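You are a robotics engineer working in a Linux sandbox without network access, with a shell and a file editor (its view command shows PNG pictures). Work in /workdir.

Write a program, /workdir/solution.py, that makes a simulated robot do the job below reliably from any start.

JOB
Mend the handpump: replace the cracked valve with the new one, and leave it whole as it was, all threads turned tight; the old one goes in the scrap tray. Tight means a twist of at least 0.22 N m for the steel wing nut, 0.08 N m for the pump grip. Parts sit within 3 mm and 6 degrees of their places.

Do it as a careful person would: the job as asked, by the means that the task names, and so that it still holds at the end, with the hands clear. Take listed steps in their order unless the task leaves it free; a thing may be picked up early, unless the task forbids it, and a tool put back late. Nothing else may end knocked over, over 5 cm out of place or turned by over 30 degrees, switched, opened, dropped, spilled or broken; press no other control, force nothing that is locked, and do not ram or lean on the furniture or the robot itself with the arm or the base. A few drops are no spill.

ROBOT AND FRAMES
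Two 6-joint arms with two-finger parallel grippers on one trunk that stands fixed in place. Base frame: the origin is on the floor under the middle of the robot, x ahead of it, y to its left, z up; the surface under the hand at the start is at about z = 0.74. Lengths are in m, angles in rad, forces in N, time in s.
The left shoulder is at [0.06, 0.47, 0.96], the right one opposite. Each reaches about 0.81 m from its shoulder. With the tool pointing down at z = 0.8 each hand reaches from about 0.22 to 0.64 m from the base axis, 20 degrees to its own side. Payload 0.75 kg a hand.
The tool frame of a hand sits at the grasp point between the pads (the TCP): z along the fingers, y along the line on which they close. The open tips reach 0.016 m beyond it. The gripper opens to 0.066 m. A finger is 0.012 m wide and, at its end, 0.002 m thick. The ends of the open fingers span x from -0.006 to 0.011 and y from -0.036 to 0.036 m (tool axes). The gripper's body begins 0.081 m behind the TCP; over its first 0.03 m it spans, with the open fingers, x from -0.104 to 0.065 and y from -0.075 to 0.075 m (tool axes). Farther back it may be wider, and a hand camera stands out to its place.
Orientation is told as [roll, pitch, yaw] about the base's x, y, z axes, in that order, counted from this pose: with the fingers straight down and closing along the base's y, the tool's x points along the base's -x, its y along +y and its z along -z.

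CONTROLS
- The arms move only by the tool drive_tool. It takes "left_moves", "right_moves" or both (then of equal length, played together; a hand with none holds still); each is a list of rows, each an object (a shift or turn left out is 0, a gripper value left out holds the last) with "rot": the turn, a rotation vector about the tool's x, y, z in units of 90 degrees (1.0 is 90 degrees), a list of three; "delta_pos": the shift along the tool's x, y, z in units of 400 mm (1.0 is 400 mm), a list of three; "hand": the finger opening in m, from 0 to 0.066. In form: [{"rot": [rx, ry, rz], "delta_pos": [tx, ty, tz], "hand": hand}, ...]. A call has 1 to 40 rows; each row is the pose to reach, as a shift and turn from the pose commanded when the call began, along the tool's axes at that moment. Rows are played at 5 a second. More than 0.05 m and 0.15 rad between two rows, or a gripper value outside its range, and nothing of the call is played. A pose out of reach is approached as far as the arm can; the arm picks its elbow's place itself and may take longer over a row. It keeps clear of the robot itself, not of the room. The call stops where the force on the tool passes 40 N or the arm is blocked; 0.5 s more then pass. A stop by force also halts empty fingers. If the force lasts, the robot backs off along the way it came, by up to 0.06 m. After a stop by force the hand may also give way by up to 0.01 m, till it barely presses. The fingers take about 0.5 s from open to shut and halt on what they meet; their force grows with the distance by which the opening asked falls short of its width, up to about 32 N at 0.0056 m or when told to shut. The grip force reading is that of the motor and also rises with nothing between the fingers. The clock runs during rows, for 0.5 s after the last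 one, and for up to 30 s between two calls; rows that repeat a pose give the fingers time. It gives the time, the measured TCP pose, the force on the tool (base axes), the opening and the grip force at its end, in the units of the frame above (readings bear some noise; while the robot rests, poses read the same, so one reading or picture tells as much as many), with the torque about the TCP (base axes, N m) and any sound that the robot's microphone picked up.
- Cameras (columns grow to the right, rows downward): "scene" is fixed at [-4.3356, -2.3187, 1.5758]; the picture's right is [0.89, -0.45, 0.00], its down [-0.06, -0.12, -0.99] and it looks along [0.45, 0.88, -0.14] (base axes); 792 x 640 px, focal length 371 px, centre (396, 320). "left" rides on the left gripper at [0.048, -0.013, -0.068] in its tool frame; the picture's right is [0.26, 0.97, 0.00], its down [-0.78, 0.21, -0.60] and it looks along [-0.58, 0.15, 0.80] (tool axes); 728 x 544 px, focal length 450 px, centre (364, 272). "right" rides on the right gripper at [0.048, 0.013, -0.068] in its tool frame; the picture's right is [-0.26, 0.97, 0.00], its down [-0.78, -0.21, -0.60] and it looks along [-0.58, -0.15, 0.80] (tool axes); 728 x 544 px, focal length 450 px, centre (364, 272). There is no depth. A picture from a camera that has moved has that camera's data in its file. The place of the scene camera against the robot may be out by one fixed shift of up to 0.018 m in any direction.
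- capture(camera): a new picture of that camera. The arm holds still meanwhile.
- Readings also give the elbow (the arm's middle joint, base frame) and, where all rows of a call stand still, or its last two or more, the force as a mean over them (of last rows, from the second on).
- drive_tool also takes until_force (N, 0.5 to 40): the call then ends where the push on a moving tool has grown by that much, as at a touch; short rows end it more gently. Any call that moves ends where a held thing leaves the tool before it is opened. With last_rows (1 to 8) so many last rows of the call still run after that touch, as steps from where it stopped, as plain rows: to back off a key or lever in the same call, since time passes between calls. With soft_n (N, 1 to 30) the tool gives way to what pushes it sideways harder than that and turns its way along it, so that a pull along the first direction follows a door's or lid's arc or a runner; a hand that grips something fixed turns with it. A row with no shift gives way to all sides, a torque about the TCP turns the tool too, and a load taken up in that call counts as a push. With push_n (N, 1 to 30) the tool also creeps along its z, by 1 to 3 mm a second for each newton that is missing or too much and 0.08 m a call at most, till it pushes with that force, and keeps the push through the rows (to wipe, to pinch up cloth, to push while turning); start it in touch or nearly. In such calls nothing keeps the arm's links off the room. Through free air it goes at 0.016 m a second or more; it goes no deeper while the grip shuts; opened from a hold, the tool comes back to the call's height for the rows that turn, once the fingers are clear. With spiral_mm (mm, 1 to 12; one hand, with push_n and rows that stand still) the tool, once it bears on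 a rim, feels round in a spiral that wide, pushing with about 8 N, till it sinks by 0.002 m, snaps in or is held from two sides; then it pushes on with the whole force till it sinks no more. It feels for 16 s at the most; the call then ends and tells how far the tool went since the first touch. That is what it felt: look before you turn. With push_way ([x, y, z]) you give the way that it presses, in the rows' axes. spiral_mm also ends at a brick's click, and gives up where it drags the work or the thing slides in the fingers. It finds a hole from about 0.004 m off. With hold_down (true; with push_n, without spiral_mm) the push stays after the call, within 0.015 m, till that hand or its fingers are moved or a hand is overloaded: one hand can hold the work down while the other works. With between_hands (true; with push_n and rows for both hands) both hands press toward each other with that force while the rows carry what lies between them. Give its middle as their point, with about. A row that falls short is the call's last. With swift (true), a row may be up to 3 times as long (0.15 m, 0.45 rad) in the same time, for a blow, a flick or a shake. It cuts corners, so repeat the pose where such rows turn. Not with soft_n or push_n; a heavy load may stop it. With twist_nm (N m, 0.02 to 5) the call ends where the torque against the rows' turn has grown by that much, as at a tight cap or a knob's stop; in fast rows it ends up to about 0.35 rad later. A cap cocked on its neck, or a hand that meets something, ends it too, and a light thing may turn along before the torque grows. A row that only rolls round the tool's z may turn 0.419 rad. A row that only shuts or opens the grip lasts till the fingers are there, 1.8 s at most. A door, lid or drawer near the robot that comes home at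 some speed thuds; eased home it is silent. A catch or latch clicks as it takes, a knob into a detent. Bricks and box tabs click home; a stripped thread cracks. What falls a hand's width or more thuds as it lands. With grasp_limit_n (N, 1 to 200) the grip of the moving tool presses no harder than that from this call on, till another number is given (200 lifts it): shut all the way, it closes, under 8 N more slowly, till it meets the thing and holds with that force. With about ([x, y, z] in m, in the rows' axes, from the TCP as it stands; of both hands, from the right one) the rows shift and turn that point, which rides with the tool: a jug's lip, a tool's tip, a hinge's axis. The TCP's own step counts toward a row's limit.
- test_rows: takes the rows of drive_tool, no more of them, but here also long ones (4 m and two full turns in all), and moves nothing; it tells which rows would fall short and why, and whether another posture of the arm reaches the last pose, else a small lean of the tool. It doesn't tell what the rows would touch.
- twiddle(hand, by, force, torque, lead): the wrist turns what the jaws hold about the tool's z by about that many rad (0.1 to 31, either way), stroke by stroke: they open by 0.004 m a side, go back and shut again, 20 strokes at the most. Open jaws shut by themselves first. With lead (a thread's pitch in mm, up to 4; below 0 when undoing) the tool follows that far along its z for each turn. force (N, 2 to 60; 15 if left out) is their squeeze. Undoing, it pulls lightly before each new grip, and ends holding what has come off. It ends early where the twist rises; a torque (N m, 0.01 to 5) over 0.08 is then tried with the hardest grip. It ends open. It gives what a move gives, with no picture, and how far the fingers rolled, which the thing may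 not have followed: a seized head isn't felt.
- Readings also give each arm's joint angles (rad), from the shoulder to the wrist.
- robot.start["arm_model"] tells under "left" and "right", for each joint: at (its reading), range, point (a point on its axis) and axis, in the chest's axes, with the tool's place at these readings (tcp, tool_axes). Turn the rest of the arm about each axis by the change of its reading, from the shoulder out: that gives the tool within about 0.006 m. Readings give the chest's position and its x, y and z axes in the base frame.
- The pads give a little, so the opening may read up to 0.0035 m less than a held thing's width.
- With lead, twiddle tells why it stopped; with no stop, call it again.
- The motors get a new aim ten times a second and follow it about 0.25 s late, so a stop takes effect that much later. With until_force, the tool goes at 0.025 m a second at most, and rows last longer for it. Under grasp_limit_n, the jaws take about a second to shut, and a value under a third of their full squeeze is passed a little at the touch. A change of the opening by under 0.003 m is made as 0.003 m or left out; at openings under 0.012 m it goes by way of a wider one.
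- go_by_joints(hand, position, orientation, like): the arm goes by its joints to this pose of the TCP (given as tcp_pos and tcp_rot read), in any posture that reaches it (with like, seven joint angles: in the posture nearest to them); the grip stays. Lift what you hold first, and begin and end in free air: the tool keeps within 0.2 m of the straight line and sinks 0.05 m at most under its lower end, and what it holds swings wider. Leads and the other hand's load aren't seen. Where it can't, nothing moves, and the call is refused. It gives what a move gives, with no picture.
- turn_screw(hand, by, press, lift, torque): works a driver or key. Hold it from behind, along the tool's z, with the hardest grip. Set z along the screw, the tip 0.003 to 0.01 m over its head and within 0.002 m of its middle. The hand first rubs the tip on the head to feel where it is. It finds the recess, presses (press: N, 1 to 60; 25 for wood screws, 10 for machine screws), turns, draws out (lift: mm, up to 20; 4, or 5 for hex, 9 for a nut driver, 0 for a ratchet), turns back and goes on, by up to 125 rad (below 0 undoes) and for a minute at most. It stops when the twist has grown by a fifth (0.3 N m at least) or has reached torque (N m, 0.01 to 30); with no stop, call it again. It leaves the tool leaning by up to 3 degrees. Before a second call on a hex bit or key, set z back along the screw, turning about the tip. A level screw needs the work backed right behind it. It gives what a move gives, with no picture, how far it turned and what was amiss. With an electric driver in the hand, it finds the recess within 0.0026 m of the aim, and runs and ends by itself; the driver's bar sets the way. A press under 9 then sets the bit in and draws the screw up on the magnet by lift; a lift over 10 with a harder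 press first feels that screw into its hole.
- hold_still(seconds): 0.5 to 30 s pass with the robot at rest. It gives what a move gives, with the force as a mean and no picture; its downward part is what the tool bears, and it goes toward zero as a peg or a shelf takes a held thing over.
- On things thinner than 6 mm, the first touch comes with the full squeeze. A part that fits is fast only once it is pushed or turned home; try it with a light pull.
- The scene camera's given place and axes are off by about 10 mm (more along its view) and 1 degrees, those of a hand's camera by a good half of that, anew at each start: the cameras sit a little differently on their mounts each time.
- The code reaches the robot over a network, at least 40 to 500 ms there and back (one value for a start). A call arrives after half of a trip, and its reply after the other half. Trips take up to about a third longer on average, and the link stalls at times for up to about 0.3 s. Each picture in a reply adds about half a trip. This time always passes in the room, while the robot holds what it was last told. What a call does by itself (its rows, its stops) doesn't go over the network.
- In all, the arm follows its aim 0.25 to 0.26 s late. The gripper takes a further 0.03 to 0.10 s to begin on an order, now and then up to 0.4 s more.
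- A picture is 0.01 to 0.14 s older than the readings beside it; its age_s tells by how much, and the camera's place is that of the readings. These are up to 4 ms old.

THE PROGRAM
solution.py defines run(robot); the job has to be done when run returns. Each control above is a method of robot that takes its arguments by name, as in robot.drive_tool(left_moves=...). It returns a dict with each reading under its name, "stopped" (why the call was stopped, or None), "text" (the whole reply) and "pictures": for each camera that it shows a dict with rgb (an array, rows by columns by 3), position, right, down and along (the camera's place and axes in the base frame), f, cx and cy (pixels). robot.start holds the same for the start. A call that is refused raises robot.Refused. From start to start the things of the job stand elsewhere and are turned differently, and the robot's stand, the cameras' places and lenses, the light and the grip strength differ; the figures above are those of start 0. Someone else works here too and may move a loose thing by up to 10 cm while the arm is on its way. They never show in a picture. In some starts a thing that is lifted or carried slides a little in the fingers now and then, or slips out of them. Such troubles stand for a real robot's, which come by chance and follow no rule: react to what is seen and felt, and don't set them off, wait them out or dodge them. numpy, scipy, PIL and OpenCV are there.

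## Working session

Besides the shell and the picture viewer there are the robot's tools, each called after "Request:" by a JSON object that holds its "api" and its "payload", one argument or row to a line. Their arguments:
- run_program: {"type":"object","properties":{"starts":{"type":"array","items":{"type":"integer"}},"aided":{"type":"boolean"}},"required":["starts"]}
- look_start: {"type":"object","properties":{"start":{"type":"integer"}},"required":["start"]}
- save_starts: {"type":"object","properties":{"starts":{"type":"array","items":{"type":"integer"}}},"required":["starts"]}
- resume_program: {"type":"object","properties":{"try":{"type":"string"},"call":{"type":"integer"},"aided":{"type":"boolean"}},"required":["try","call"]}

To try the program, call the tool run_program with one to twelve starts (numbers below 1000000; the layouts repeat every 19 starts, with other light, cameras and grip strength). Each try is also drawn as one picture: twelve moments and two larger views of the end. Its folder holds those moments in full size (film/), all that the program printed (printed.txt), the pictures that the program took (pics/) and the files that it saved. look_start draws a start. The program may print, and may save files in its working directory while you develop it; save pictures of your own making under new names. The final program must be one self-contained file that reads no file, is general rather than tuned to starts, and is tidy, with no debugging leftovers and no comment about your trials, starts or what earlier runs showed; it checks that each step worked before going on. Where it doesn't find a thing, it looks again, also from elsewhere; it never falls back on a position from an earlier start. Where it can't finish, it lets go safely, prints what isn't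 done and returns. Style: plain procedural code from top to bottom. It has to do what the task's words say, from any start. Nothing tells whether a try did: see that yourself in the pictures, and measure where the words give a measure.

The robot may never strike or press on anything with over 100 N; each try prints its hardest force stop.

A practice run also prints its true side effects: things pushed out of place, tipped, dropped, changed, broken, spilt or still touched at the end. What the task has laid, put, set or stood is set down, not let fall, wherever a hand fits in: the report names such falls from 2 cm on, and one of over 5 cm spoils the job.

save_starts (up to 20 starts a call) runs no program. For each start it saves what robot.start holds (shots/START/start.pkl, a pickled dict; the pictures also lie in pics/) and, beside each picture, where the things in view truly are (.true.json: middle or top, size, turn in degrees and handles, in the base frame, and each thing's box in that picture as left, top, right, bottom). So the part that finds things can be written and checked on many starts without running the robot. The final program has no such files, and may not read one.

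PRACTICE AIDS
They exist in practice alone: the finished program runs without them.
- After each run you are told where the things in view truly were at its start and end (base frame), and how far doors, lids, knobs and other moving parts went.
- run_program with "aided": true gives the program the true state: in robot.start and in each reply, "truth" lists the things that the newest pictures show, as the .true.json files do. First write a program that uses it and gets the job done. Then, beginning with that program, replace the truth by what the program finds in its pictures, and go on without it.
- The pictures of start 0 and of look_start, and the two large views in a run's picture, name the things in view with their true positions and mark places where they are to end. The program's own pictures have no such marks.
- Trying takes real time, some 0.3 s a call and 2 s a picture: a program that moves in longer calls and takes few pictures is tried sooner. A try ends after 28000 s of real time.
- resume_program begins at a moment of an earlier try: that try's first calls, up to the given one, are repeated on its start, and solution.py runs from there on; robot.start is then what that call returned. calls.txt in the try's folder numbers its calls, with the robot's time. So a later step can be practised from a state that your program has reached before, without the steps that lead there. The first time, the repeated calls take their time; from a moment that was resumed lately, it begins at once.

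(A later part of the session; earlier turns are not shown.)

```bash
cd /workdir/dev; wc -l p*.py dev_hooks.py; cat p00_head.py p10_math.py p40_arm.py
```

```text
     7 p00_head.py
    66 p10_math.py
   173 p20_solids.py
   102 p25_parts.py
   192 p30_fit.py
   236 p40_arm.py
   192 p45_paths.py
   216 p50_calib.py
   134 p60_things.py
   189 p65_carry.py
   166 p70_nuts.py
   262 p72_stack.py
   212 p75_job.py
    45 pump1.py
    13 pump2.py
    47 pump3.py
    54 dev_hooks.py
  2306 total
import heapq

import cv2
import numpy as np
from scipy.optimize import least_squares
from scipy.spatial.transform import Rotation

# ---------------------------------------------------------------- poses

UP = np.array([0.0, 0.0, 1.0])
FINGERS_DOWN = np.diag([-1.0, 1.0, -1.0])


def turn(vector):
    return cv2.Rodrigues(np.array(vector, float))[0]


def turn_vector(matrix):
    return Rotation.from_matrix(matrix).as_rotvec()


def pose(place=(0, 0, 0), axes=None):
    out = np.eye(4)
    out[:3, 3] = place
    if axes is not None:
        out[:3, :3] = axes
    return out


def inverse(frame):
    return pose(-frame[:3, :3].T @ frame[:3, 3], frame[:3, :3].T)


def apply(frame, points):
    return np.asarray(points, float) @ frame[:3, :3].T + frame[:3, 3]


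def about(pivot, vector, shift=(0, 0, 0)):
    """The motion that turns round a pivot and then shifts."""
    axes = turn(vector)
    pivot = np.asarray(pivot, float)
    return pose(pivot - axes @ pivot + shift, axes)


def unit(vector):
    vector = np.asarray(vector, float)
    return vector / np.maximum(np.linalg.norm(vector, axis=-1, keepdims=True), 1e-12)


def wrap(angle, period=2 * np.pi):
    return (angle + period / 2) % period - period / 2


def heading(vector):
    return np.arctan2(vector[1], vector[0])


def spun(angle, place=(0, 0, 0)):
    return pose(place, turn([0, 0, angle]))


def above(frame, height):
    return pose(height * UP) @ frame


def yaw_of(frame):
    return heading(frame[:3, 0])


def tilt_of(frame):
    return np.arccos(np.clip(frame[2, 2], -1, 1))


# ---------------------------------------------------------------- the arms
# Poses of the hands are in the pump's frame. Each arm keeps what turns its readings into such
# poses: the offsets of its joints, the place of its base and the place of its camera on the hand.

UPPER_ARM = np.array([0.05955, 0.0, 0.3])
FOREARM, HAND_LENGTH = 0.3, 0.2
WRIST_TO_TOOL = np.array([[0.0, 0, 1], [0, 1, 0], [-1, 0, 0]])
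JOINT_LOW = np.array([-3.0, -1.7, 0.36, -2.95, -1.75, -2.95])
JOINT_HIGH = np.array([3.0, 1.17, 2.95, 2.95, 2.12, 2.95])
OPEN = 0.066
ABOVE_ALL = 0.25  # the height that a hand keeps till its arm has seen the pump


class Trouble(Exception):
    """A step that could not be done."""


class Slipped(Trouble):
    """A thing is not where it should be, in the fingers or elsewhere; the step can be begun again."""


def given_camera(picture):
    before, _, after = np.linalg.svd(np.array([picture[key] for key in ("right", "down", "along")]).T)
    return pose(picture["position"], before @ after)


def new_arm(robot, side, things):
    left = 1 if side == "left" else -1
    arm = dict(robot=robot, side=side, shoulder=np.array([0.06, 0.47 * left, 0.96]),
               signs=np.array([-left, 1, 1, -left, 1, -left]), offsets=np.zeros(6), base=pose(-BENCH_HEIGHT * UP),
               things=things, sightings=[], barred=[], load=0.0, grip=OPEN, pressing=0, floor=ABOVE_ALL,
               base_doubt=[0.17, 0.1, 0.1] if left > 0 else [0.03, 0.01, 0.01], height_doubt=0.0005 if left > 0 else 0.003)
    read(arm, robot.start)
    arm["mount"] = arm["given_mount"] = inverse(chain(arm, arm["joints"])[0]) @ given_camera(robot.start["pictures"][side])
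    anchor(arm)
    return arm


def chain(arm, joints):
    """The tool's pose for these joint angles, with a point on each joint's axis and its direction."""
    q = joints * arm["signs"]
    upper = turn([0, 0, q[0]]) @ turn([0, q[1], 0])
    fore = upper @ turn([0, q[2] - np.pi / 2, 0]) @ turn([q[3], 0, 0])
    hand = fore @ turn([0, q[4], 0]) @ turn([q[5], 0, 0])
    elbow = arm["shoulder"] + upper @ UPPER_ARM
    wrist = elbow + FOREARM * fore[:, 0]
    points = np.array([arm["shoulder"], arm["shoulder"], elbow, wrist, wrist, wrist])
    axes = np.array([UP, upper[:, 1], upper[:, 1], fore[:, 0], fore[:, 1], hand[:, 0]]) * arm["signs"][:, None]
    return pose(wrist + HAND_LENGTH * hand[:, 0], hand @ WRIST_TO_TOOL), points, axes


def jacobian_of(arm, joints):
    tool, points, axes = chain(arm, joints)
    return np.vstack([np.cross(axes, tool[:3, 3] - points).T, axes.T])


def hand_at(arm, joints=None):
    """Where the hand truly is."""
    return arm["base"] @ chain(arm, (arm["joints"] if joints is None else joints) + arm["offsets"])[0]


def joints_for(arm, hand):
    """The joint readings that put the hand at this pose, or None if it is out of reach."""
    tool = inverse(arm["base"]) @ hand
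    wrist = tool[:3, 3] - HAND_LENGTH * tool[:3, 2] - arm["shoulder"]
    reach, upper, bend = np.linalg.norm(wrist), np.linalg.norm(UPPER_ARM), np.arctan2(UPPER_ARM[0], UPPER_ARM[2])
    if not 0.1 < reach < upper + FOREARM:
        return None
    lift = np.arccos(wrist[2] / reach) - np.arccos((upper ** 2 + reach ** 2 - FOREARM ** 2) / (2 * upper * reach)) - bend
    fold = np.pi - np.arccos((upper ** 2 + FOREARM ** 2 - reach ** 2) / (2 * upper * FOREARM)) + bend
    rest = (turn([0, 0, heading(wrist)]) @ turn([0, lift + fold - np.pi / 2, 0])).T @ tool[:3, :3] @ WRIST_TO_TOOL.T
    joints = np.array([heading(wrist), lift, fold, np.arctan2(rest[1, 0], -rest[2, 0]),
                       np.arccos(np.clip(rest[0, 0], -1, 1)), np.arctan2(rest[0, 1], rest[0, 2])])
    joints = joints * arm["signs"] - arm["offsets"]
    return joints if (joints > JOINT_LOW).all() and (joints < JOINT_HIGH).all() and joints[4] > 0.2 else None


def refined(arm, joints, tool, stiffness):
    """Joint angles near these that agree better with a reading of the tool's pose."""
    now = chain(arm, joints)[0]
    weights = np.array([4.0, 4, 4, 1, 1, 1])
    miss = weights * np.r_[(tool - now)[:3, 3], turn_vector(tool[:3, :3] @ now[:3, :3].T)]
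    rates = weights[:, None] * jacobian_of(arm, joints)
    return joints + np.linalg.solve(rates.T @ rates + stiffness * np.eye(6), rates.T @ miss)


def read(arm, reply):
    """Take in a reply."""
    side = arm["side"]
    axes = Rotation.from_euler("xyz", reply[side + "_tcp_rot"]).as_matrix() @ FINGERS_DOWN
    joints = np.delete(np.array(reply[side + "_joint angles"], float), 2)
    arm["joints"] = refined(arm, joints, pose(reply[side + "_tcp_pos"], axes), 1.0)
    arm["gap"] = reply[side + "_finger_gap"]
    arm["force"] = np.array(reply[side + "_ft_force"], float)
    arm["torque"] = np.array(reply[side + "_wrist_torque"], float)
    arm["reply"] = reply  #dev


def lag_of(arm, joints, way):
    """How far the command must lead the joints, against their weight and their friction."""
    tool, points, axes = chain(arm, joints)
    lever = lambda place: (np.cross(place - points, -UP) * axes).sum(1)
    weight = lever(points[3] + 0.08 * tool[:3, 2]) + arm["load"] * lever(tool[:3, 3])
    weight[1] += 0.4 * lever(points[2])[1]
    friction = np.array([0.3, 0.22 + 0.8 * abs(weight[1]), 0.38, 0.17, 0.12, 0.38])
    return np.radians(way * friction - np.array([0, 2.15, 1.9, 4.0, 4.5, 0]) * weight)


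def anchor(arm):
    """Command the pose that the arm is in, so that the commanded pose is known."""
    arm["way"] = np.zeros(6)
    arm["aim"] = np.clip(arm["joints"] + lag_of(arm, arm["joints"], arm["way"]), JOINT_LOW - 0.05, JOINT_HIGH + 0.05)
    tool = chain(arm, arm["aim"])[0]
    try:
        read(arm, arm["robot"].go_by_joints(
            hand=arm["side"], position=tool[:3, 3].tolist(), like=np.insert(arm["aim"], 2, 0.0).tolist(),
            orientation=Rotation.from_matrix(tool[:3, :3] @ FINGERS_DOWN).as_euler("xyz").tolist()))
    except arm["robot"].Refused:
        note("anchor refused")  #dev
        arm["aim"] = arm["joints"]


def send(arm, aims, grip=None, **options):
    """Play commanded joint angles as rows. Tells whether all of them were played."""
    arm["grip"] = arm["grip"] if grip is None else float(grip)
    steps = [arm["aim"]]
    for aim in aims:
        shift, angle = apart(chain(arm, steps[-1])[0], chain(arm, aim)[0])
        longest = 0.415 if np.array_equal(aim[:5], steps[-1][:5]) else 0.143
        steps += list(np.linspace(steps[-1], aim, 2 + int(max(shift / 0.046, angle / longest)))[1:])
    for first in range(1, len(steps), 40):
        start = inverse(chain(arm, arm["aim"])[0])
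        rows = []
        for arm["aim"] in steps[first:first + 40]:
            step = start @ chain(arm, arm["aim"])[0]
            rows.append(dict(delta_pos=(step[:3, 3] / 0.4).tolist(),
                             rot=(turn_vector(step[:3, :3]) / (np.pi / 2)).tolist(), hand=arm["grip"]))
        reply = arm["robot"].drive_tool(**{arm["side"] + "_moves": rows}, **options)
        read(arm, reply)
        trace(arm, len(rows))  #dev
        stopped = reply["stopped"] or "out of reach" in reply["text"]
        if stopped:
            anchor(arm)
        if held_by(arm) and arm["gap"] < arm["width"] - 0.004:
            count_as_let_go(arm)
            raise Slipped(f"the {arm['side']} hand has lost what it held")
        if stopped:
            return False
    return True


def follow(arm, path, lead=None, start=None):
    """The commands that take the joints along a path. No joint is turned back for a trifle."""
    aims, last = [], arm["joints"] if start is None else start
    for joints in path:
        change = joints - last
        moving = (change * arm["way"] > 0) | (np.abs(change) > 0.0012)
        arm["way"], last = np.where(moving, np.sign(change), arm["way"]), np.where(moving, joints, last)
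        aims.append(last + lag_of(arm, last, arm["way"]) + (0 if lead is None else lead))
    return aims


def between(start, end, share):
    return pose(start[:3, 3] + share * (end[:3, 3] - start[:3, 3]),
                turn(share * turn_vector(end[:3, :3] @ start[:3, :3].T)) @ start[:3, :3])


def apart(one, other):
    """The distance and the angle between two poses."""
    return np.linalg.norm(one[:3, 3] - other[:3, 3]), np.linalg.norm(turn_vector(one[:3, :3] @ other[:3, :3].T))


def reach_for(arm, hand):
    joints = joints_for(arm, hand)
    if joints is None:
        raise Trouble(f"the {arm['side']} arm cannot reach {np.round(hand[:3, 3], 3)}")
    return joints


def eased(count):
    share = np.arange(1, count + 1) / count
    return share - np.sin(2 * np.pi * share) / (4 * np.pi)


def line_to(arm, start, hand, step):
    """Joint angles along a straight line, about a step apart."""
    shift, angle = apart(start, hand)
    count = int(np.ceil(max(shift / step, angle / min(6 * step, 0.08)))) + 1
    return [reach_for(arm, between(start, hand, share)) for share in eased(count)]


def glide(arm, hand, step=0.01, lead=None, start=None):
    """Go in a straight line. Returns the lead that would have made the joints arrive exactly."""
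    path = line_to(arm, hand_at(arm) if start is None else start, hand, step)
    if not send(arm, follow(arm, path, lead, None if start is None else reach_for(arm, start))):
        raise Trouble(f"the {arm['side']} hand was stopped on its way")
    return np.clip(path[-1] - arm["joints"] + (0 if lead is None else lead), -0.02, 0.02)


def home_in(arm, hand, rise):
    """Come down exactly on a pose, each joint from one side only. Returns the lead with which to go on down."""
    goal, lead = reach_for(arm, hand), np.zeros(6)
    back = reach_for(arm, above(hand, rise)) - goal
    start = goal + np.where(back > 0, 1, -1) * np.maximum(np.abs(back), 0.007)
    for _ in range(5):
        aims = follow(arm, rows_between(arm, arm["joints"], start, 0.15) + [start], lead)
        arm["way"] = np.sign(goal - start)
        if not send(arm, aims + follow(arm, [start + share * (goal - start) for share in eased(5)], lead, start)):
            raise Trouble(f"the {arm['side']} hand was stopped on its way")
        miss = apply(hand_at(arm), TIPS) - apply(hand, TIPS)
        note("home in", miss * 1000, np.degrees(lead))  #dev
        if np.hypot(*miss[:2]) < 0.0005 and abs(miss[2]) < 0.001:
            break
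        lead = np.clip(lead + goal - arm["joints"], -0.02, 0.02)
    return lead


def set_grip(arm, gap, rows=2, **options):
    return send(arm, [arm["aim"]] * rows, gap, **options)


def tool_axes(azimuth, lean, spin=0.0):
    """Fingers down, then leaning towards the azimuth; at no spin they close across that way."""
    return turn([0, 0, azimuth]) @ turn([0, -lean, 0]) @ turn([0, 0, spin]) @ FINGERS_DOWN


def tips_at(place, axes):
    """The hand's pose that has the middle of the fingertips at a place."""
    return pose(np.asarray(place) - axes @ TIPS, axes)


def bearing(arm, place):
    """The azimuth from the arm's shoulder to a place."""
    return heading(np.asarray(place)[:2] - apply(arm["base"], arm["shoulder"])[:2])
```

```bash
cd /workdir/dev; cat p45_paths.py p70_nuts.py
```

```text
# ---------------------------------------------------------------- keeping clear of things

WORK_AREA = (0.78, -0.42)  # farther ahead or to the right, where other things may stand, the hands keep high
PLATFORM = (0.182, 0.855)  # how far the robot's own body reaches ahead and up


def hand_solids(arm, gap):
    """What the hand takes up, in the tool's frame."""
    side = np.sign(arm["mount"][1, 3])
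    solids = [block((-0.029, -0.076, -0.105), (0.027, 0.076, -0.081), "black"),
              block((0.02, 0.013 * side - 0.012, -0.088), (0.065, 0.013 * side + 0.012, -0.065), "black"),
              block((-0.104, -0.023, -0.135), (-0.055, 0.023, -0.09), "black"),
              block((-0.055, -0.02, -0.14), (0.025, 0.02, -0.1), "black"),
              drum((0, 0, -0.22), (0, 0, -0.14), 0.044, "black")]
    for way in (-1, 1):
        ys = sorted([way * (gap / 2 + 0.004), way * (gap / 2 + 0.03)])
        solids += [finger_piece(gap, way, 0.0, 0.062), block((-0.029, ys[0], -0.081), (0.03, ys[1], -0.0455), "black")]
    return solids


def new_thing(solids, at=None):
    return dict(solids=solids, skin=skin(solids), at=at, holder=None, in_hand=None)


def place_of(thing):
    """A thing's pose, or None if it is not known."""
    return hand_at(thing["holder"]) @ thing["in_hand"] if thing["holder"] else thing["at"]


def note_place(thing, at):
    if thing["holder"]:
        thing["in_hand"] = inverse(hand_at(thing["holder"])) @ at
    else:
        thing["at"] = at


def held_by(arm):
    return [thing for thing in arm["things"].values() if thing["holder"] is arm]


def count_as_held(arm, names):
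    for name in names:
        thing = arm["things"][name]
        thing.update(holder=arm, in_hand=inverse(hand_at(arm)) @ thing["at"])
    arm["width"] = arm["gap"]


def count_as_let_go(arm):
    for thing in held_by(arm):
        thing.update(at=place_of(thing), holder=None)
    arm["load"] = 0.0


def at_home(things, name, within=0.003):
    at = place_of(things[name])
    return at is not None and np.linalg.norm(at[:3, 3] - HOMES[name]) < within and not things[name]["holder"]


def clearance_test(arm, gap, without=()):
    """A function that tells how much room the forearm, the hand and its load have at given joint angles."""
    other = arm["other"]
    cloud = np.vstack([apply(hand_at(other), skin(hand_solids(other, other["gap"]), 0.02))] +
                      [apply(place_of(thing), thing["skin"]) for name, thing in arm["things"].items()
                       if place_of(thing) is not None and thing["holder"] is not arm and name not in without])
    solids = hand_solids(arm, gap)
    for thing in held_by(arm):
        solids += moved(thing["solids"], thing["in_hand"])
    corners, tall = skin(solids, 0.05), cloud[cloud[:, 2] > 0.08][::3]

    def room(joints):
        tool, points, _ = chain(arm, joints + arm["offsets"])
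        hand = arm["base"] @ tool
        local = apply(inverse(hand), cloud)
        near = ((local > corners.min(0) - 0.03) & (local < corners.max(0) + 0.03)).all(1)
        x, y, z = apply(tool, corners).T
        heights = apply(hand, corners)[:, 2] - arm["floor"]
        forearm = [drum(*apply(arm["base"], points[2:4]), 0.04, "black")]
        beyond = np.maximum(np.minimum(WORK_AREA[0] - x, y - WORK_AREA[1]), z - BENCH_HEIGHT - 0.28)
        body = (np.vstack([apply(tool, corners), apply(chain(arm, joints)[0], corners)])[:, ::2] - PLATFORM).max(1)
        return min(0.03, distance_to(solids, local[near]), distance_to(forearm, tall), beyond.min(), body.min(),
                   heights[corners[:, 2] < -0.04].min(), heights.min() + 0.015)

    return room


def raised(arm, hand, height):
    """Joint angles for the pose at another height, drawn in towards the shoulder as far as need be."""
    inward = -np.array([np.cos(bearing(arm, hand[:3, 3])), np.sin(bearing(arm, hand[:3, 3])), 0])
    for back in np.arange(0, 0.2, 0.01):
        joints = joints_for(arm, pose((height - hand[2, 3]) * UP + back * inward) @ hand)
        if joints is not None:
            return joints
    return None


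def rows_between(arm, start, end, pace):
    """A smooth run of joint angles from one posture to another."""
    marks = [hand_at(arm, start + share * (end - start)) for share in np.linspace(0, 1, 5)]
    shift, angle = 4 * np.max([apart(a, b) for a, b in zip(marks, marks[1:])], axis=0)
    count = int(np.ceil(max(shift / 0.03, angle / 0.105, np.abs(end - start).max() / 0.16, 0.1) / pace))
    return [start + share * (end - start) for share in eased(count)]


def route(arm, goal, without):
    """The quickest way with room to a posture, by way of postures above and beside its two ends."""
    room = clearance_test(arm, max(arm["gap"], arm["grip"]), without)
    marks = [arm["joints"], goal]
    ends, rooms = [hand_at(arm, mark) for mark in marks], [room(mark) for mark in marks]
    top = max(end[2, 3] for end in ends)
    for end in ends:
        marks += [raised(arm, end, top + more) for more in (0.0, 0.03, 0.06, 0.1, 0.15, 0.2, 0.26)]
        marks += [raised(arm, pose([x, y, 0]) @ end, height) for x, y in ((-0.06, 0), (0.06, 0), (0, -0.06), (0, 0.06))
                  for height in (end[2, 3] + 0.01, top + 0.06, top + 0.15)]
    marks = [mark for mark in marks if mark is not None]
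    hands = [hand_at(arm, mark) for mark in marks]

    def length(one, other):
        return max(np.linalg.norm((hands[one] - hands[other])[:3, 3]) / 0.03, np.abs(marks[one] - marks[other]).max() / 0.13)

    def lack_of_room(one, other):
        lack = 0.0
        for share in sorted(np.linspace(1, 0, int(2.5 * length(one, other)) + 1, endpoint=False), key=lambda s: 7 * s % 1):
            joints = marks[one] + share * (marks[other] - marks[one])
            here, away = room(joints), np.array([apart(hand_at(arm, joints), end)[0] for end in ends])
            if here < min(0.006, *(rooms + 0.03 * away - 0.003)):
                return np.inf
            lack = max(lack, min(0.02, *(rooms + 0.12 * away - 0.003)) - here)
        return lack

    queue, reached = [(0.0, 0.0, 0, 0, 0.0)], {}
    while queue and 1 not in reached:
        estimate, cost, mark, before, lack = heapq.heappop(queue)
        if mark in reached or estimate == np.inf:
            continue
        if lack < 0:
            lack = lack_of_room(before, mark)
            heapq.heappush(queue, (estimate + 800 * lack, cost + 800 * lack, mark, before, lack))
            continue
        reached[mark] = before, lack
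        for other in set(range(len(marks))) - set(reached):
            further = cost + length(mark, other) + 1.5
            heapq.heappush(queue, (further + length(other, 1), further, other, mark, -1.0))
    if 1 not in reached:
        raise Trouble(f"there is no free way for the {arm['side']} arm")
    path, mark = [], 1
    while mark:
        before, lack = reached[mark]
        path, mark = rows_between(arm, marks[before], marks[mark], 0.6 if lack > 0.003 else 1.0) + path, before
        note("   leg", hands[mark][:3, 3], round(lack, 4))  #dev
    return path


def go(arm, hand, without=()):
    """Go to a pose, round whatever stands in the way."""
    for _ in range(2):
        if send(arm, follow(arm, route(arm, reach_for(arm, hand), without))):
            return
    arm["barred"].append(hand)
    raise Trouble(f"the {arm['side']} arm was stopped on its way")


def make_way(arm):
    """Draw the arm back to its own side."""
    rest = arm["base"] @ pose([0.3, 0.47 * np.sign(arm["shoulder"][1]), 1.1], tool_axes(0, 0))
    if apart(hand_at(arm), rest)[0] > 0.06:
        go(arm, rest)


def ease_of(arm, joints):
    """Above zero where the joints keep well within their ranges."""
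    return min((joints - JOINT_LOW - [0, 0, 0.12, 0, 0, 0]).min(), (JOINT_HIGH - joints).min(), joints[4] - 0.3)


def best_of(arm, options, gap, without=(), wanted=0.012):
    """Of options (cost, hand poses, ...), the best one whose poses are all in reach and clear of things.

    Its cost is raised for lack of room. None if there is no such option.
    """
    room, best = clearance_test(arm, gap, without), None
    for option in sorted(options, key=lambda option: option[0]):
        if best and option[0] >= best[0]:
            break
        postures = [joints_for(arm, hand) for hand in option[1]]
        ease = min(-1 if joints is None else ease_of(arm, joints) for joints in postures)
        barred = any((np.array(apart(hand, other)) < (0.02, 0.2)).all() for hand in option[1] for other in arm["barred"])
        least = min(room(joints) for joints in postures) if ease > 0 and not barred else 0
        cost = option[0] + 100 * max(wanted - least, 0) + 2 * max(0.15 - ease, 0)
        if least > 0.001 and (not best or cost < best[0]):
            best = (cost,) + option[1:]
    return best


# ---------------------------------------------------------------- the wing nuts
# The half open fingers work a nut like a fork: down on either side of its wings, round, up and back.

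PITCH = 0.00125
FREE_HEIGHT = 0.0074  # how far a nut has risen when its thread has run out
FORK_GAP = 0.028
FORK_LIFT = 0.022
FORK_PLAY = np.radians(53)  # how far the fork turns before it meets the wings
ROLL_LIMIT = 2.85
FIRM_TWIST, MOST_TWIST = 0.65, 1.6  # the reading also holds the wrist's friction and the nut's on the cover


def fork_at(name, axes, height, back=0.0):
    """The hand's pose for a nut that has risen by this height, drawn back along the fingers."""
    return pose(HOMES[name] + (0.016 + height) * UP - (FINGER_END - 0.008 + back) * axes[:, 2], axes)


def rolled(joints, roll):
    return np.r_[joints[:5], roll]


def fork_axes(arm, name):
    """The hand's axes, as upright as reach and the pump's grip allow, for working a nut all the way round."""
    room, best = clearance_test(arm, FORK_GAP, [name, "cover", "base"]), (np.inf, None)
    for lean in np.radians(np.arange(0, 25, 2)):
        for aside in np.radians(np.arange(-90, 91, 15)) if lean else [0.0]:
            axes = tool_axes(bearing(arm, HOMES[name]) + aside, lean)
            postures = [joints_for(arm, fork_at(name, axes, *where)) for where in ((0.0, 0.0), (0.012, FORK_LIFT))]
            if lean < best[0] and all(joints is not None and ease_of(arm, joints) > 0 for joints in postures):
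                least = min(room(rolled(postures[0], roll)) for roll in np.linspace(-3, 3, 19))
                cost = lean + 40 * max(0.006 - least, 0) + max(0.15 - ease_of(arm, postures[1]), 0)
                best = min(best, (cost, axes), key=lambda option: option[0])
    note("fork", name, best[0], None if best[1] is None else (np.degrees(np.arccos(-best[1][2, 2])), np.degrees(heading(-best[1][:, 0]))))  #dev
    if best[1] is None:
        raise Trouble(f"the hand cannot get at the {name}")
    return best[1]


def risen(arm, name):
    return arm["things"][name]["at"][2, 3] - COVER_TOP


def raise_fork(arm, name, axes):
    """Bring the fork over a nut, clear of its wings."""
    joints = reach_for(arm, fork_at(name, axes, risen(arm, name), FORK_LIFT))
    arm["grip"] = FORK_GAP
    if apart(hand_at(arm, rolled(arm["joints"], joints[5])), hand_at(arm, joints))[0] > 0.03:
        go(arm, hand_at(arm, joints))
    else:
        joints = rolled(joints, arm["joints"][5] - 0.12 * arm["pressing"])
        if not any(send(arm, follow(arm, [joints] * 2)) for _ in range(3)):
            raise Trouble(f"the hand does not come clear of the {name}")
    arm["pressing"] = 0


def stroke(arm, name, axes, angle, step=0.41, **options):
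    """Turn a nut by half a turn at most (anticlockwise above zero). Ends pressing on it; returns how far it turned."""
    thing, way = arm["things"][name], np.sign(angle)
    low, high = (reach_for(arm, fork_at(name, axes, risen(arm, name), back)) for back in (0.0, FORK_LIFT))
    across = low[5] + wrap(yaw_of(thing["at"]) + np.pi / 2 - yaw_of(hand_at(arm, low)), np.pi)
    starts = [start for start in across + np.pi * np.arange(-2, 3) if abs(start) < ROLL_LIMIT]
    start = min(starts, key=lambda roll: max(way * roll + FORK_PLAY + abs(angle) - ROLL_LIMIT, 0) + 0.01 * abs(roll - arm["joints"][5]))
    end = np.clip(start + way * FORK_PLAY + angle, -ROLL_LIMIT, ROLL_LIMIT)
    now = arm["joints"][5] - 0.12 * arm["pressing"]
    back = [rolled(high, roll) for roll in np.linspace(now, start, 2 + int(abs(now - start) / 0.41))]
    touch = start + way * (FORK_PLAY - 0.2)
    down = [rolled(high + share * (low - high), start) for share in (0.0, 0.45, 0.8, 1.0)]
    path = back + down + [rolled(low, roll) for roll in ((start + touch) / 2, touch)]
    turning = [rolled(low, roll) for roll in np.linspace(touch, end, 2 + int(abs(end - touch) / step))[1:]]
    if not send(arm, follow(arm, path if options else path + turning)):
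        check_nut(arm, name, axes)
        return 0.0
    if options:
        send(arm, follow(arm, turning), **options)
    arm["pressing"] = way
    turned = way * max(way * (arm["joints"][5] - start) - FORK_PLAY, 0)
    height = np.clip(risen(arm, name) + PITCH * turned / (2 * np.pi), 0, FREE_HEIGHT)
    thing["at"] = spun(yaw_of(thing["at"]) + turned, HOMES[name] + height * UP)
    note("stroke", name, np.degrees(turned).round(), "height", height * 1000, "twist", twist_of(arm))  #dev
    return turned


def twist_of(arm):
    """The torque with which the hand turns what it presses on."""
    return abs(arm["torque"] @ chain(arm, arm["joints"])[0][:3, 2])


def check_nut(arm, name, axes):
    """Look at a nut from just above it, or else from farther off."""
    raise_fork(arm, name, axes)
    if not see_in_pump(arm, look(arm), name):
        if not find_in_pump(arm, name):
            raise Slipped(f"the {name} is not on its rod")
        raise_fork(arm, name, axes)


def spin_nut(arm, name, axes, angle):
    """Turn a nut by about this angle, in quick strokes."""
    way, left_to_turn = np.sign(angle), abs(angle)
    while left_to_turn > 0.3:
        step = 0.2 if way > 0 and risen(arm, name) < 0.0004 else 0.41
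        left_to_turn -= max(way * stroke(arm, name, axes, way * min(left_to_turn, np.pi), step), 0.3)


def unscrew(arm, name, leans):
    """Run a nut off its thread, and leave its wings so that the hand can take it."""
    axes = fork_axes(arm, name)
    check_nut(arm, name, axes)
    seat = arm["things"][name].setdefault("seat", np.clip(risen(arm, name), -0.001, 0.0005))  # as the camera sees it
    for _ in range(4):
        spin_nut(arm, name, axes, 2 * np.pi * max(FREE_HEIGHT - risen(arm, name), 0) / PITCH)
        check_nut(arm, name, axes)
        if risen(arm, name) > seat + FREE_HEIGHT - 0.0008:
            break
    spin_nut(arm, name, axes, 2 * np.pi)
    at = arm["things"][name]["at"]
    ways = {more: way_to_take(arm, name, at @ spun(more), leans) for more in np.radians([0, *range(30, 180, 15)])}
    spin_nut(arm, name, axes, min(ways, key=lambda more: ways[more][0] + 0.1 * (more > 0) if ways[more] else np.inf))
    raise_fork(arm, name, axes)


def run_down(arm, name):
    """Screw a nut down in quick strokes, but not quite to its seat."""
    axes = fork_axes(arm, name)
    check_nut(arm, name, axes)
    for _ in range(5):
        angle = 2 * np.pi * (risen(arm, name) - arm["things"][name]["seat"] - 0.0008) / PITCH
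        if angle < 0.8:
            return
        spin_nut(arm, name, axes, -angle if angle < 3 * np.pi else np.pi * -np.floor(angle / np.pi - 1.5))
        check_nut(arm, name, axes)
    raise Slipped(f"the {name} does not run down its thread")


def press_on(arm, name, wanted):
    """Turn on in small steps till the twist is as wanted, and well above that at which the nut still gives way.

    Returns the twist that is then wanted, and whether it was reached before the wrist ran out of room.
    """
    start, twist = arm["joints"][5], twist_of(arm)
    while twist < wanted and arm["aim"][5] > -ROLL_LIMIT - 0.1:
        step, before = np.clip((wanted - twist) / 12 + 0.008, 0.015, 0.05), twist
        if not send(arm, [rolled(arm["aim"], arm["aim"][5] - step)] * 2):
            break
        twist = twist_of(arm)
        if step > 0.025 and twist - before < 2.5 * step:
            wanted = np.clip(twist + 0.5, wanted, MOST_TWIST)
        note("TWIST", name, np.degrees(arm["joints"][5]).round(1), round(twist, 2), round(wanted, 2))  #dev
    arm["things"][name]["at"] = arm["things"][name]["at"] @ spun(arm["joints"][5] - start)
    return wanted, twist >= wanted


def tighten(arm, name):
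    """Turn a nut till it is felt to be tight and seen to sit on the cover."""
    axes, wanted = fork_axes(arm, name), FIRM_TWIST
    for _ in range(16):
        check_nut(arm, name, axes)
        if stroke(arm, name, axes, -1.7, 0.06, twist_nm=0.12) > -1.5 and arm["pressing"]:
            wanted, tight = press_on(arm, name, wanted)
            if tight:
                check_nut(arm, name, axes)
                if risen(arm, name) < arm["things"][name]["seat"] + 0.0012:
                    return
    raise Trouble(f"the {name} does not come tight")
```

```bash
cd /workdir/dev; cat p75_job.py dev_hooks.py fin.py mk.sh
```

```text
# ---------------------------------------------------------------- the job, step by step

LEFT_TOUR = [(0.27, 0.1, 0.6, 0), (0.26, 0.1, -0.3, 0), (0.24, 0.75, 0.6, 0), (0.24, 0.75, -0.45, 0),
             (0.25, 0.0, 0.0, -1.0), (0.26, 0.1, 0.0, 1.2), (0.25, 0.0, 0.0, 0)]
RIGHT_TOUR = [(0.32, 0.1, 0.0, 0), (0.3, 0.1, -0.5, 0.6), (0.3, 0.6, 0.5, 0), (0.28, 0.3, 0.0, -0.7)]


def attempts(arm, name, count=5):
    """Count the attempts at a part; before each but the first, look for it unless a hand holds it."""
    thing = arm["things"][name]
    for attempt in range(count):
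        if attempt and not thing["holder"]:
            near_home = name in HOMES and thing["at"] is not None and np.linalg.norm((thing["at"][:3, 3] - HOMES[name])[:2]) < 0.05
            if not (near_home and find_in_pump(arm, name)):
                if thing["at"] is not None:
                    thing["at"] = spun(yaw_of(thing["at"]), thing["at"][:3, 3] * [1, 1, 0])
                try:
                    find(arm, name)
                except Trouble:
                    thing["at"] = pose(HOMES[name])
                    if not find_in_pump(arm, name):
                        raise
        yield attempt
    raise Trouble(f"the {name} would not stay in the fingers or in its place")


def get_to_know(left):
    right = left["other"]
    make_way(right)
    learn_camera(left)
    find_pump(left)
    learn_arm(left, LEFT_TOUR)
    right["base"] = left["base"]
    make_way(left)
    learn_camera(right)
    learn_arm(right, RIGHT_TOUR)
    find(right, "tray")
    find(right, "new valve")
    make_way(right)


def take_out(arm, name):
    """Take a part out of the pump and stand it on the bench."""
    thing = arm["things"][name]
    for _ in attempts(arm, name):
        if on_bench(thing) and not thing["holder"]:
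            return
        try:
            place = free_place([arm], name)
            if name in NUTS and not thing["holder"]:
                unscrew(arm, name, leans_for(arm, name, place))
            fetch(arm, name, place)
            return set_down(arm, name, place)
        except Trouble as trouble:
            print(trouble)


def put_in(arm, name):
    """Put a part from the bench into the pump; a nut, on the end of its rod."""
    thing = arm["things"][name]
    place = HOMES[name] + (FREE_HEIGHT * UP if name in NUTS else 0)
    for _ in attempts(arm, name):
        try:
            if not sits(thing, place):
                fetch(arm, name, place)
                fit_in(arm, name, place, (ROD_TOP if name in NUTS else SEAT_RIM) - place[2])
                if not (see_in_pump(arm, look(arm), name) and sits(thing, place)):
                    raise Slipped(f"the {name} does not sit as it should")
            return
        except Trouble as trouble:
            print(trouble)


def sits(thing, place):
    return not thing["holder"] and np.linalg.norm(thing["at"][:3, 3] - place) < 0.0028 and tilt_of(thing["at"]) < 0.09


def scrap_old_valve(left):
    things, name = left["things"], "old valve"
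    for _ in attempts(left, name, 6):
        try:
            if in_tray(things):
                return
            place = apply(things["tray"]["at"], TRAY_FLOOR * UP)
            costs = [(min([lean + cost for lean, cost in leans_for(one, name, place).items()] + [np.inf]), one)
                     for one in (left, left["other"])]
            arm = left if costs[0][0] < max(costs[1][0], 0.65) else left["other"]
            fetch(arm, name, place)
            at = bring_over(arm, name, place, 0.07)
            view = look(arm)
            see_in_hand(arm, view, name)
            if not spot(arm, view, "tray", place, 0.1):
                find(arm, "tray")
            floor = apply(things["tray"]["at"], TRAY_FLOOR * UP)
            if np.linalg.norm(floor - place) > 0.012 or apart(place_of(things[name]), above(at, 0.07))[0] > 0.012:
                raise Slipped("the tray is not where it was")
            lower(arm, name, pose(floor, at[:3, :3]))
            if not (best_fit(arm, look(arm), name, [things[name]["at"]], ANY_WAY, least=0.4) and in_tray(things)):
                raise Slipped("the old valve is not seen in the tray")
            make_way(left["other"])
            return
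        except Trouble as trouble:
            print(trouble)


def in_tray(things):
    valve = things["old valve"]
    return not valve["holder"] and (np.abs((inverse(things["tray"]["at"]) @ valve["at"])[:3, 3]) < [0.05, 0.035, 0.015]).all()


def open_pump(arm):
    for _ in range(5):
        try:
            check_stack(arm)
            if not at_home(arm["things"], "barrel", 0.01):
                return
            carry_stack(arm, stack_park(arm))
        except Slipped as slip:
            print(slip)
    raise Trouble("the barrel would not stay in the fingers")


def close_pump(arm):
    for _ in range(5):
        try:
            check_stack(arm)
            if at_home(arm["things"], "barrel"):
                return square_grip(arm)
            carry_stack(arm, np.eye(4))
        except Slipped as slip:
            print(slip)
    raise Trouble("the pump's upper part does not sit on its base")


def screw_on(arm, name):
    for _ in attempts(arm, name, 3):
        try:
            put_in(arm, name)
            return run_down(arm, name)
        except Slipped as slip:
            print(slip)


def tighten_nuts(arm):
    """Tighten both nuts, and then feel whether the first one is still tight."""
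    for name in ("right nut", "left nut", "right nut"):
        tighten(arm, name)
    find_stack(arm)
    square_grip(arm)


STEPS = [
    ("find the pump, the new valve and the scrap tray", get_to_know),
    ("take off the left wing nut", lambda arm: take_out(arm, "left nut")),
    ("take off the right wing nut", lambda arm: take_out(arm, "right nut")),
    ("lift off barrel, head and cover", open_pump),
    ("take out the cage", lambda arm: take_out(arm, "cage")),
    ("put the cracked valve in the scrap tray", scrap_old_valve),
    ("put in the new valve", lambda arm: put_in(arm, "new valve")),
    ("put back the cage", lambda arm: put_in(arm, "cage")),
    ("put back barrel, head and cover", close_pump),
    ("screw on the left wing nut", lambda arm: screw_on(arm, "left nut")),
    ("screw on the right wing nut", lambda arm: screw_on(arm, "right nut")),
    ("tighten the wing nuts", tighten_nuts),
]


def set_up(robot):
    things = {name: new_thing(solids, pose(HOMES[name]) if name not in ("new valve", "tray") else None)
              for name, solids in SHAPES.items()}
    left, right = new_arm(robot, "left", things), new_arm(robot, "right", things)
    left["other"], right["other"] = right, left
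    return left


def put_down_load(arm):
    """Stand whatever the hand holds on the bench."""
    things = arm["things"]
    if things["barrel"]["holder"] is arm:
        park, at = stack_park(arm), place_of(things["barrel"])
        move_stack(arm, above(at, LIFTED - at[2, 3]), 0.007)
        move_stack(arm, above(park, LIFTED - ON_BENCH), 0.005)
        stand_stack(arm, park)
    for name in GRIPS:
        if things[name]["holder"] is arm:
            set_down(arm, name, free_place([arm], name))


def run(robot):
    spy(robot)  #dev
    left, done = resumed(robot) or (set_up(robot), 0)  #dev
    #final left, done = set_up(robot), 0
    try:
        for title, step in STEPS[done:]:  #dev
        #final for _, step in STEPS:
            note("#####", title)  #dev
            step(left)
            done += 1
            checkpoint(left, done)  #dev
    except (Trouble, robot.Refused) as trouble:
        note(traceback.format_exc())  #dev
        print("Cannot go on:", trouble)
    for arm in (left, left["other"]):
        for action in (put_down_load, make_way):
            try:
                action(arm)
            except (Trouble, robot.Refused) as trouble:
                print(f"While clearing the {arm['side']} hand:", trouble)
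    for title, _ in STEPS[done:]:
        print("Not done:", title)
    if done == len(STEPS):
        print("The pump is mended.")
import pickle, time, io, traceback
np.set_printoptions(precision=2, suppress=True, linewidth=220)
_LOG = open("log.txt", "w")
_N = [0, 0]
def note(*a):
    print(*a, file=_LOG, flush=True)
def trace(arm, n):
    r = arm["reply"]; h = hand_at(arm)
    extra = [l for l in r["text"].split("\n") if not l.startswith(("left_", "right_", "chest", "time", "stops so far", "left joints", "right joints"))]
    note(f"   . {arm['side'][0]} t={r['time_s']} n={n} p={h[:3,3]*1000} gap={arm['gap']*1000:.1f} F={arm['force']} T={arm['torque']} lag={np.degrees(arm['aim']-arm['joints'])}", r["stopped"] or "", extra or "")
def _dump(arm, name, light):
    class P(pickle.Pickler):
        def persistent_id(self, o):
            if o is arm["robot"]: return "robot"
            if isinstance(o, dict) and "text" in o and "stopped" in o: return "reply"
            if light and any(o is t["skin"] for t in arm["things"].values()): return "skin"
    with open(name, "wb") as f: P(f).dump(arm)
def _load(name, robot=None):
    class U(pickle.Unpickler):
        def persistent_load(self, k): return robot if k == "robot" else None
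    return U(open(name, "rb")).load()
def keep(arm, view):
    _N[0] += 1
    _dump(arm, f"view{_N[0]:03d}.pkl", True)
    note(f"picture {_N[0]} {arm['side']} t={arm['reply']['time_s']}")
    for t in _N[1] or []:
        if "centre" in t and "crusher" not in t["name"]:
            note("      TRUTH", t["name"], t["centre"], "yaw", t["yaw"], "tilt", t["tilt"], t["foot_top_z"])
def spy(robot):
    cap = robot.capture
    def capture(**k):
        r = cap(**k); _N[1] = r.get("truth"); return r
    robot.capture = capture
def checkpoint(left, k):
    t = max(left["reply"]["time_s"], left["other"]["reply"]["time_s"])
    left["step"] = k
    _dump(left, f"state{k:02d}.pkl", False); note(f"===== checkpoint {k} t={t}")
def restore(robot, name):
    left = _load(name, robot); r = robot.hold_still(seconds=0.5)
    for a in (left, left["other"]): read(a, r)
    for a in (left,left['other']): a.setdefault('barred',[])
    for k,S in SHAPES.items(): left['things'][k].update(solids=S,skin=skin(S))
    return left, left["other"]

RESUME = {}
def resumed(robot):
    if robot.start["time_s"] < 5: return None
    import glob
    for f in glob.glob(RESUME_FROM + "/state*.pkl"):
        L = _load(f, robot)
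        if np.abs(np.delete(robot.start["left_joint angles"], 2) - L["joints"]).max() < 0.004 and L["step"] >= RESUME.get("min", 0):
            return restore(robot, f)[0], L["step"]
    raise RuntimeError("no state")
RESUME_FROM = "/workdir/runs/0[3-9][0-9]_start*"
"""Build the tidy single file."""
import re,glob,os,sys
here=os.path.dirname(os.path.abspath(__file__))
src=[open(f).read().strip('\n') for f in sorted(glob.glob(here+'/p[0-9][0-9]_*.py'))]
L=[re.sub(r'#final ','',l) for l in '\n\n\n'.join(src).split('\n') if not l.rstrip().endswith('#dev')]
s=re.sub(r'\n{4,}','\n\n\n','\n'.join(L)).strip('\n')+'\n'
open(sys.argv[1] if len(sys.argv)>1 else here+'/../solution.py','w').write(s)
#!/bin/bash
cd /workdir/dev; cat p00_head.py p10_math.py p20_solids.py p25_parts.py p30_fit.py p40_arm.py p45_paths.py p50_calib.py $(ls p6*.py p7*.py 2>/dev/null) dev_hooks.py "$@" > ../solution.py
```

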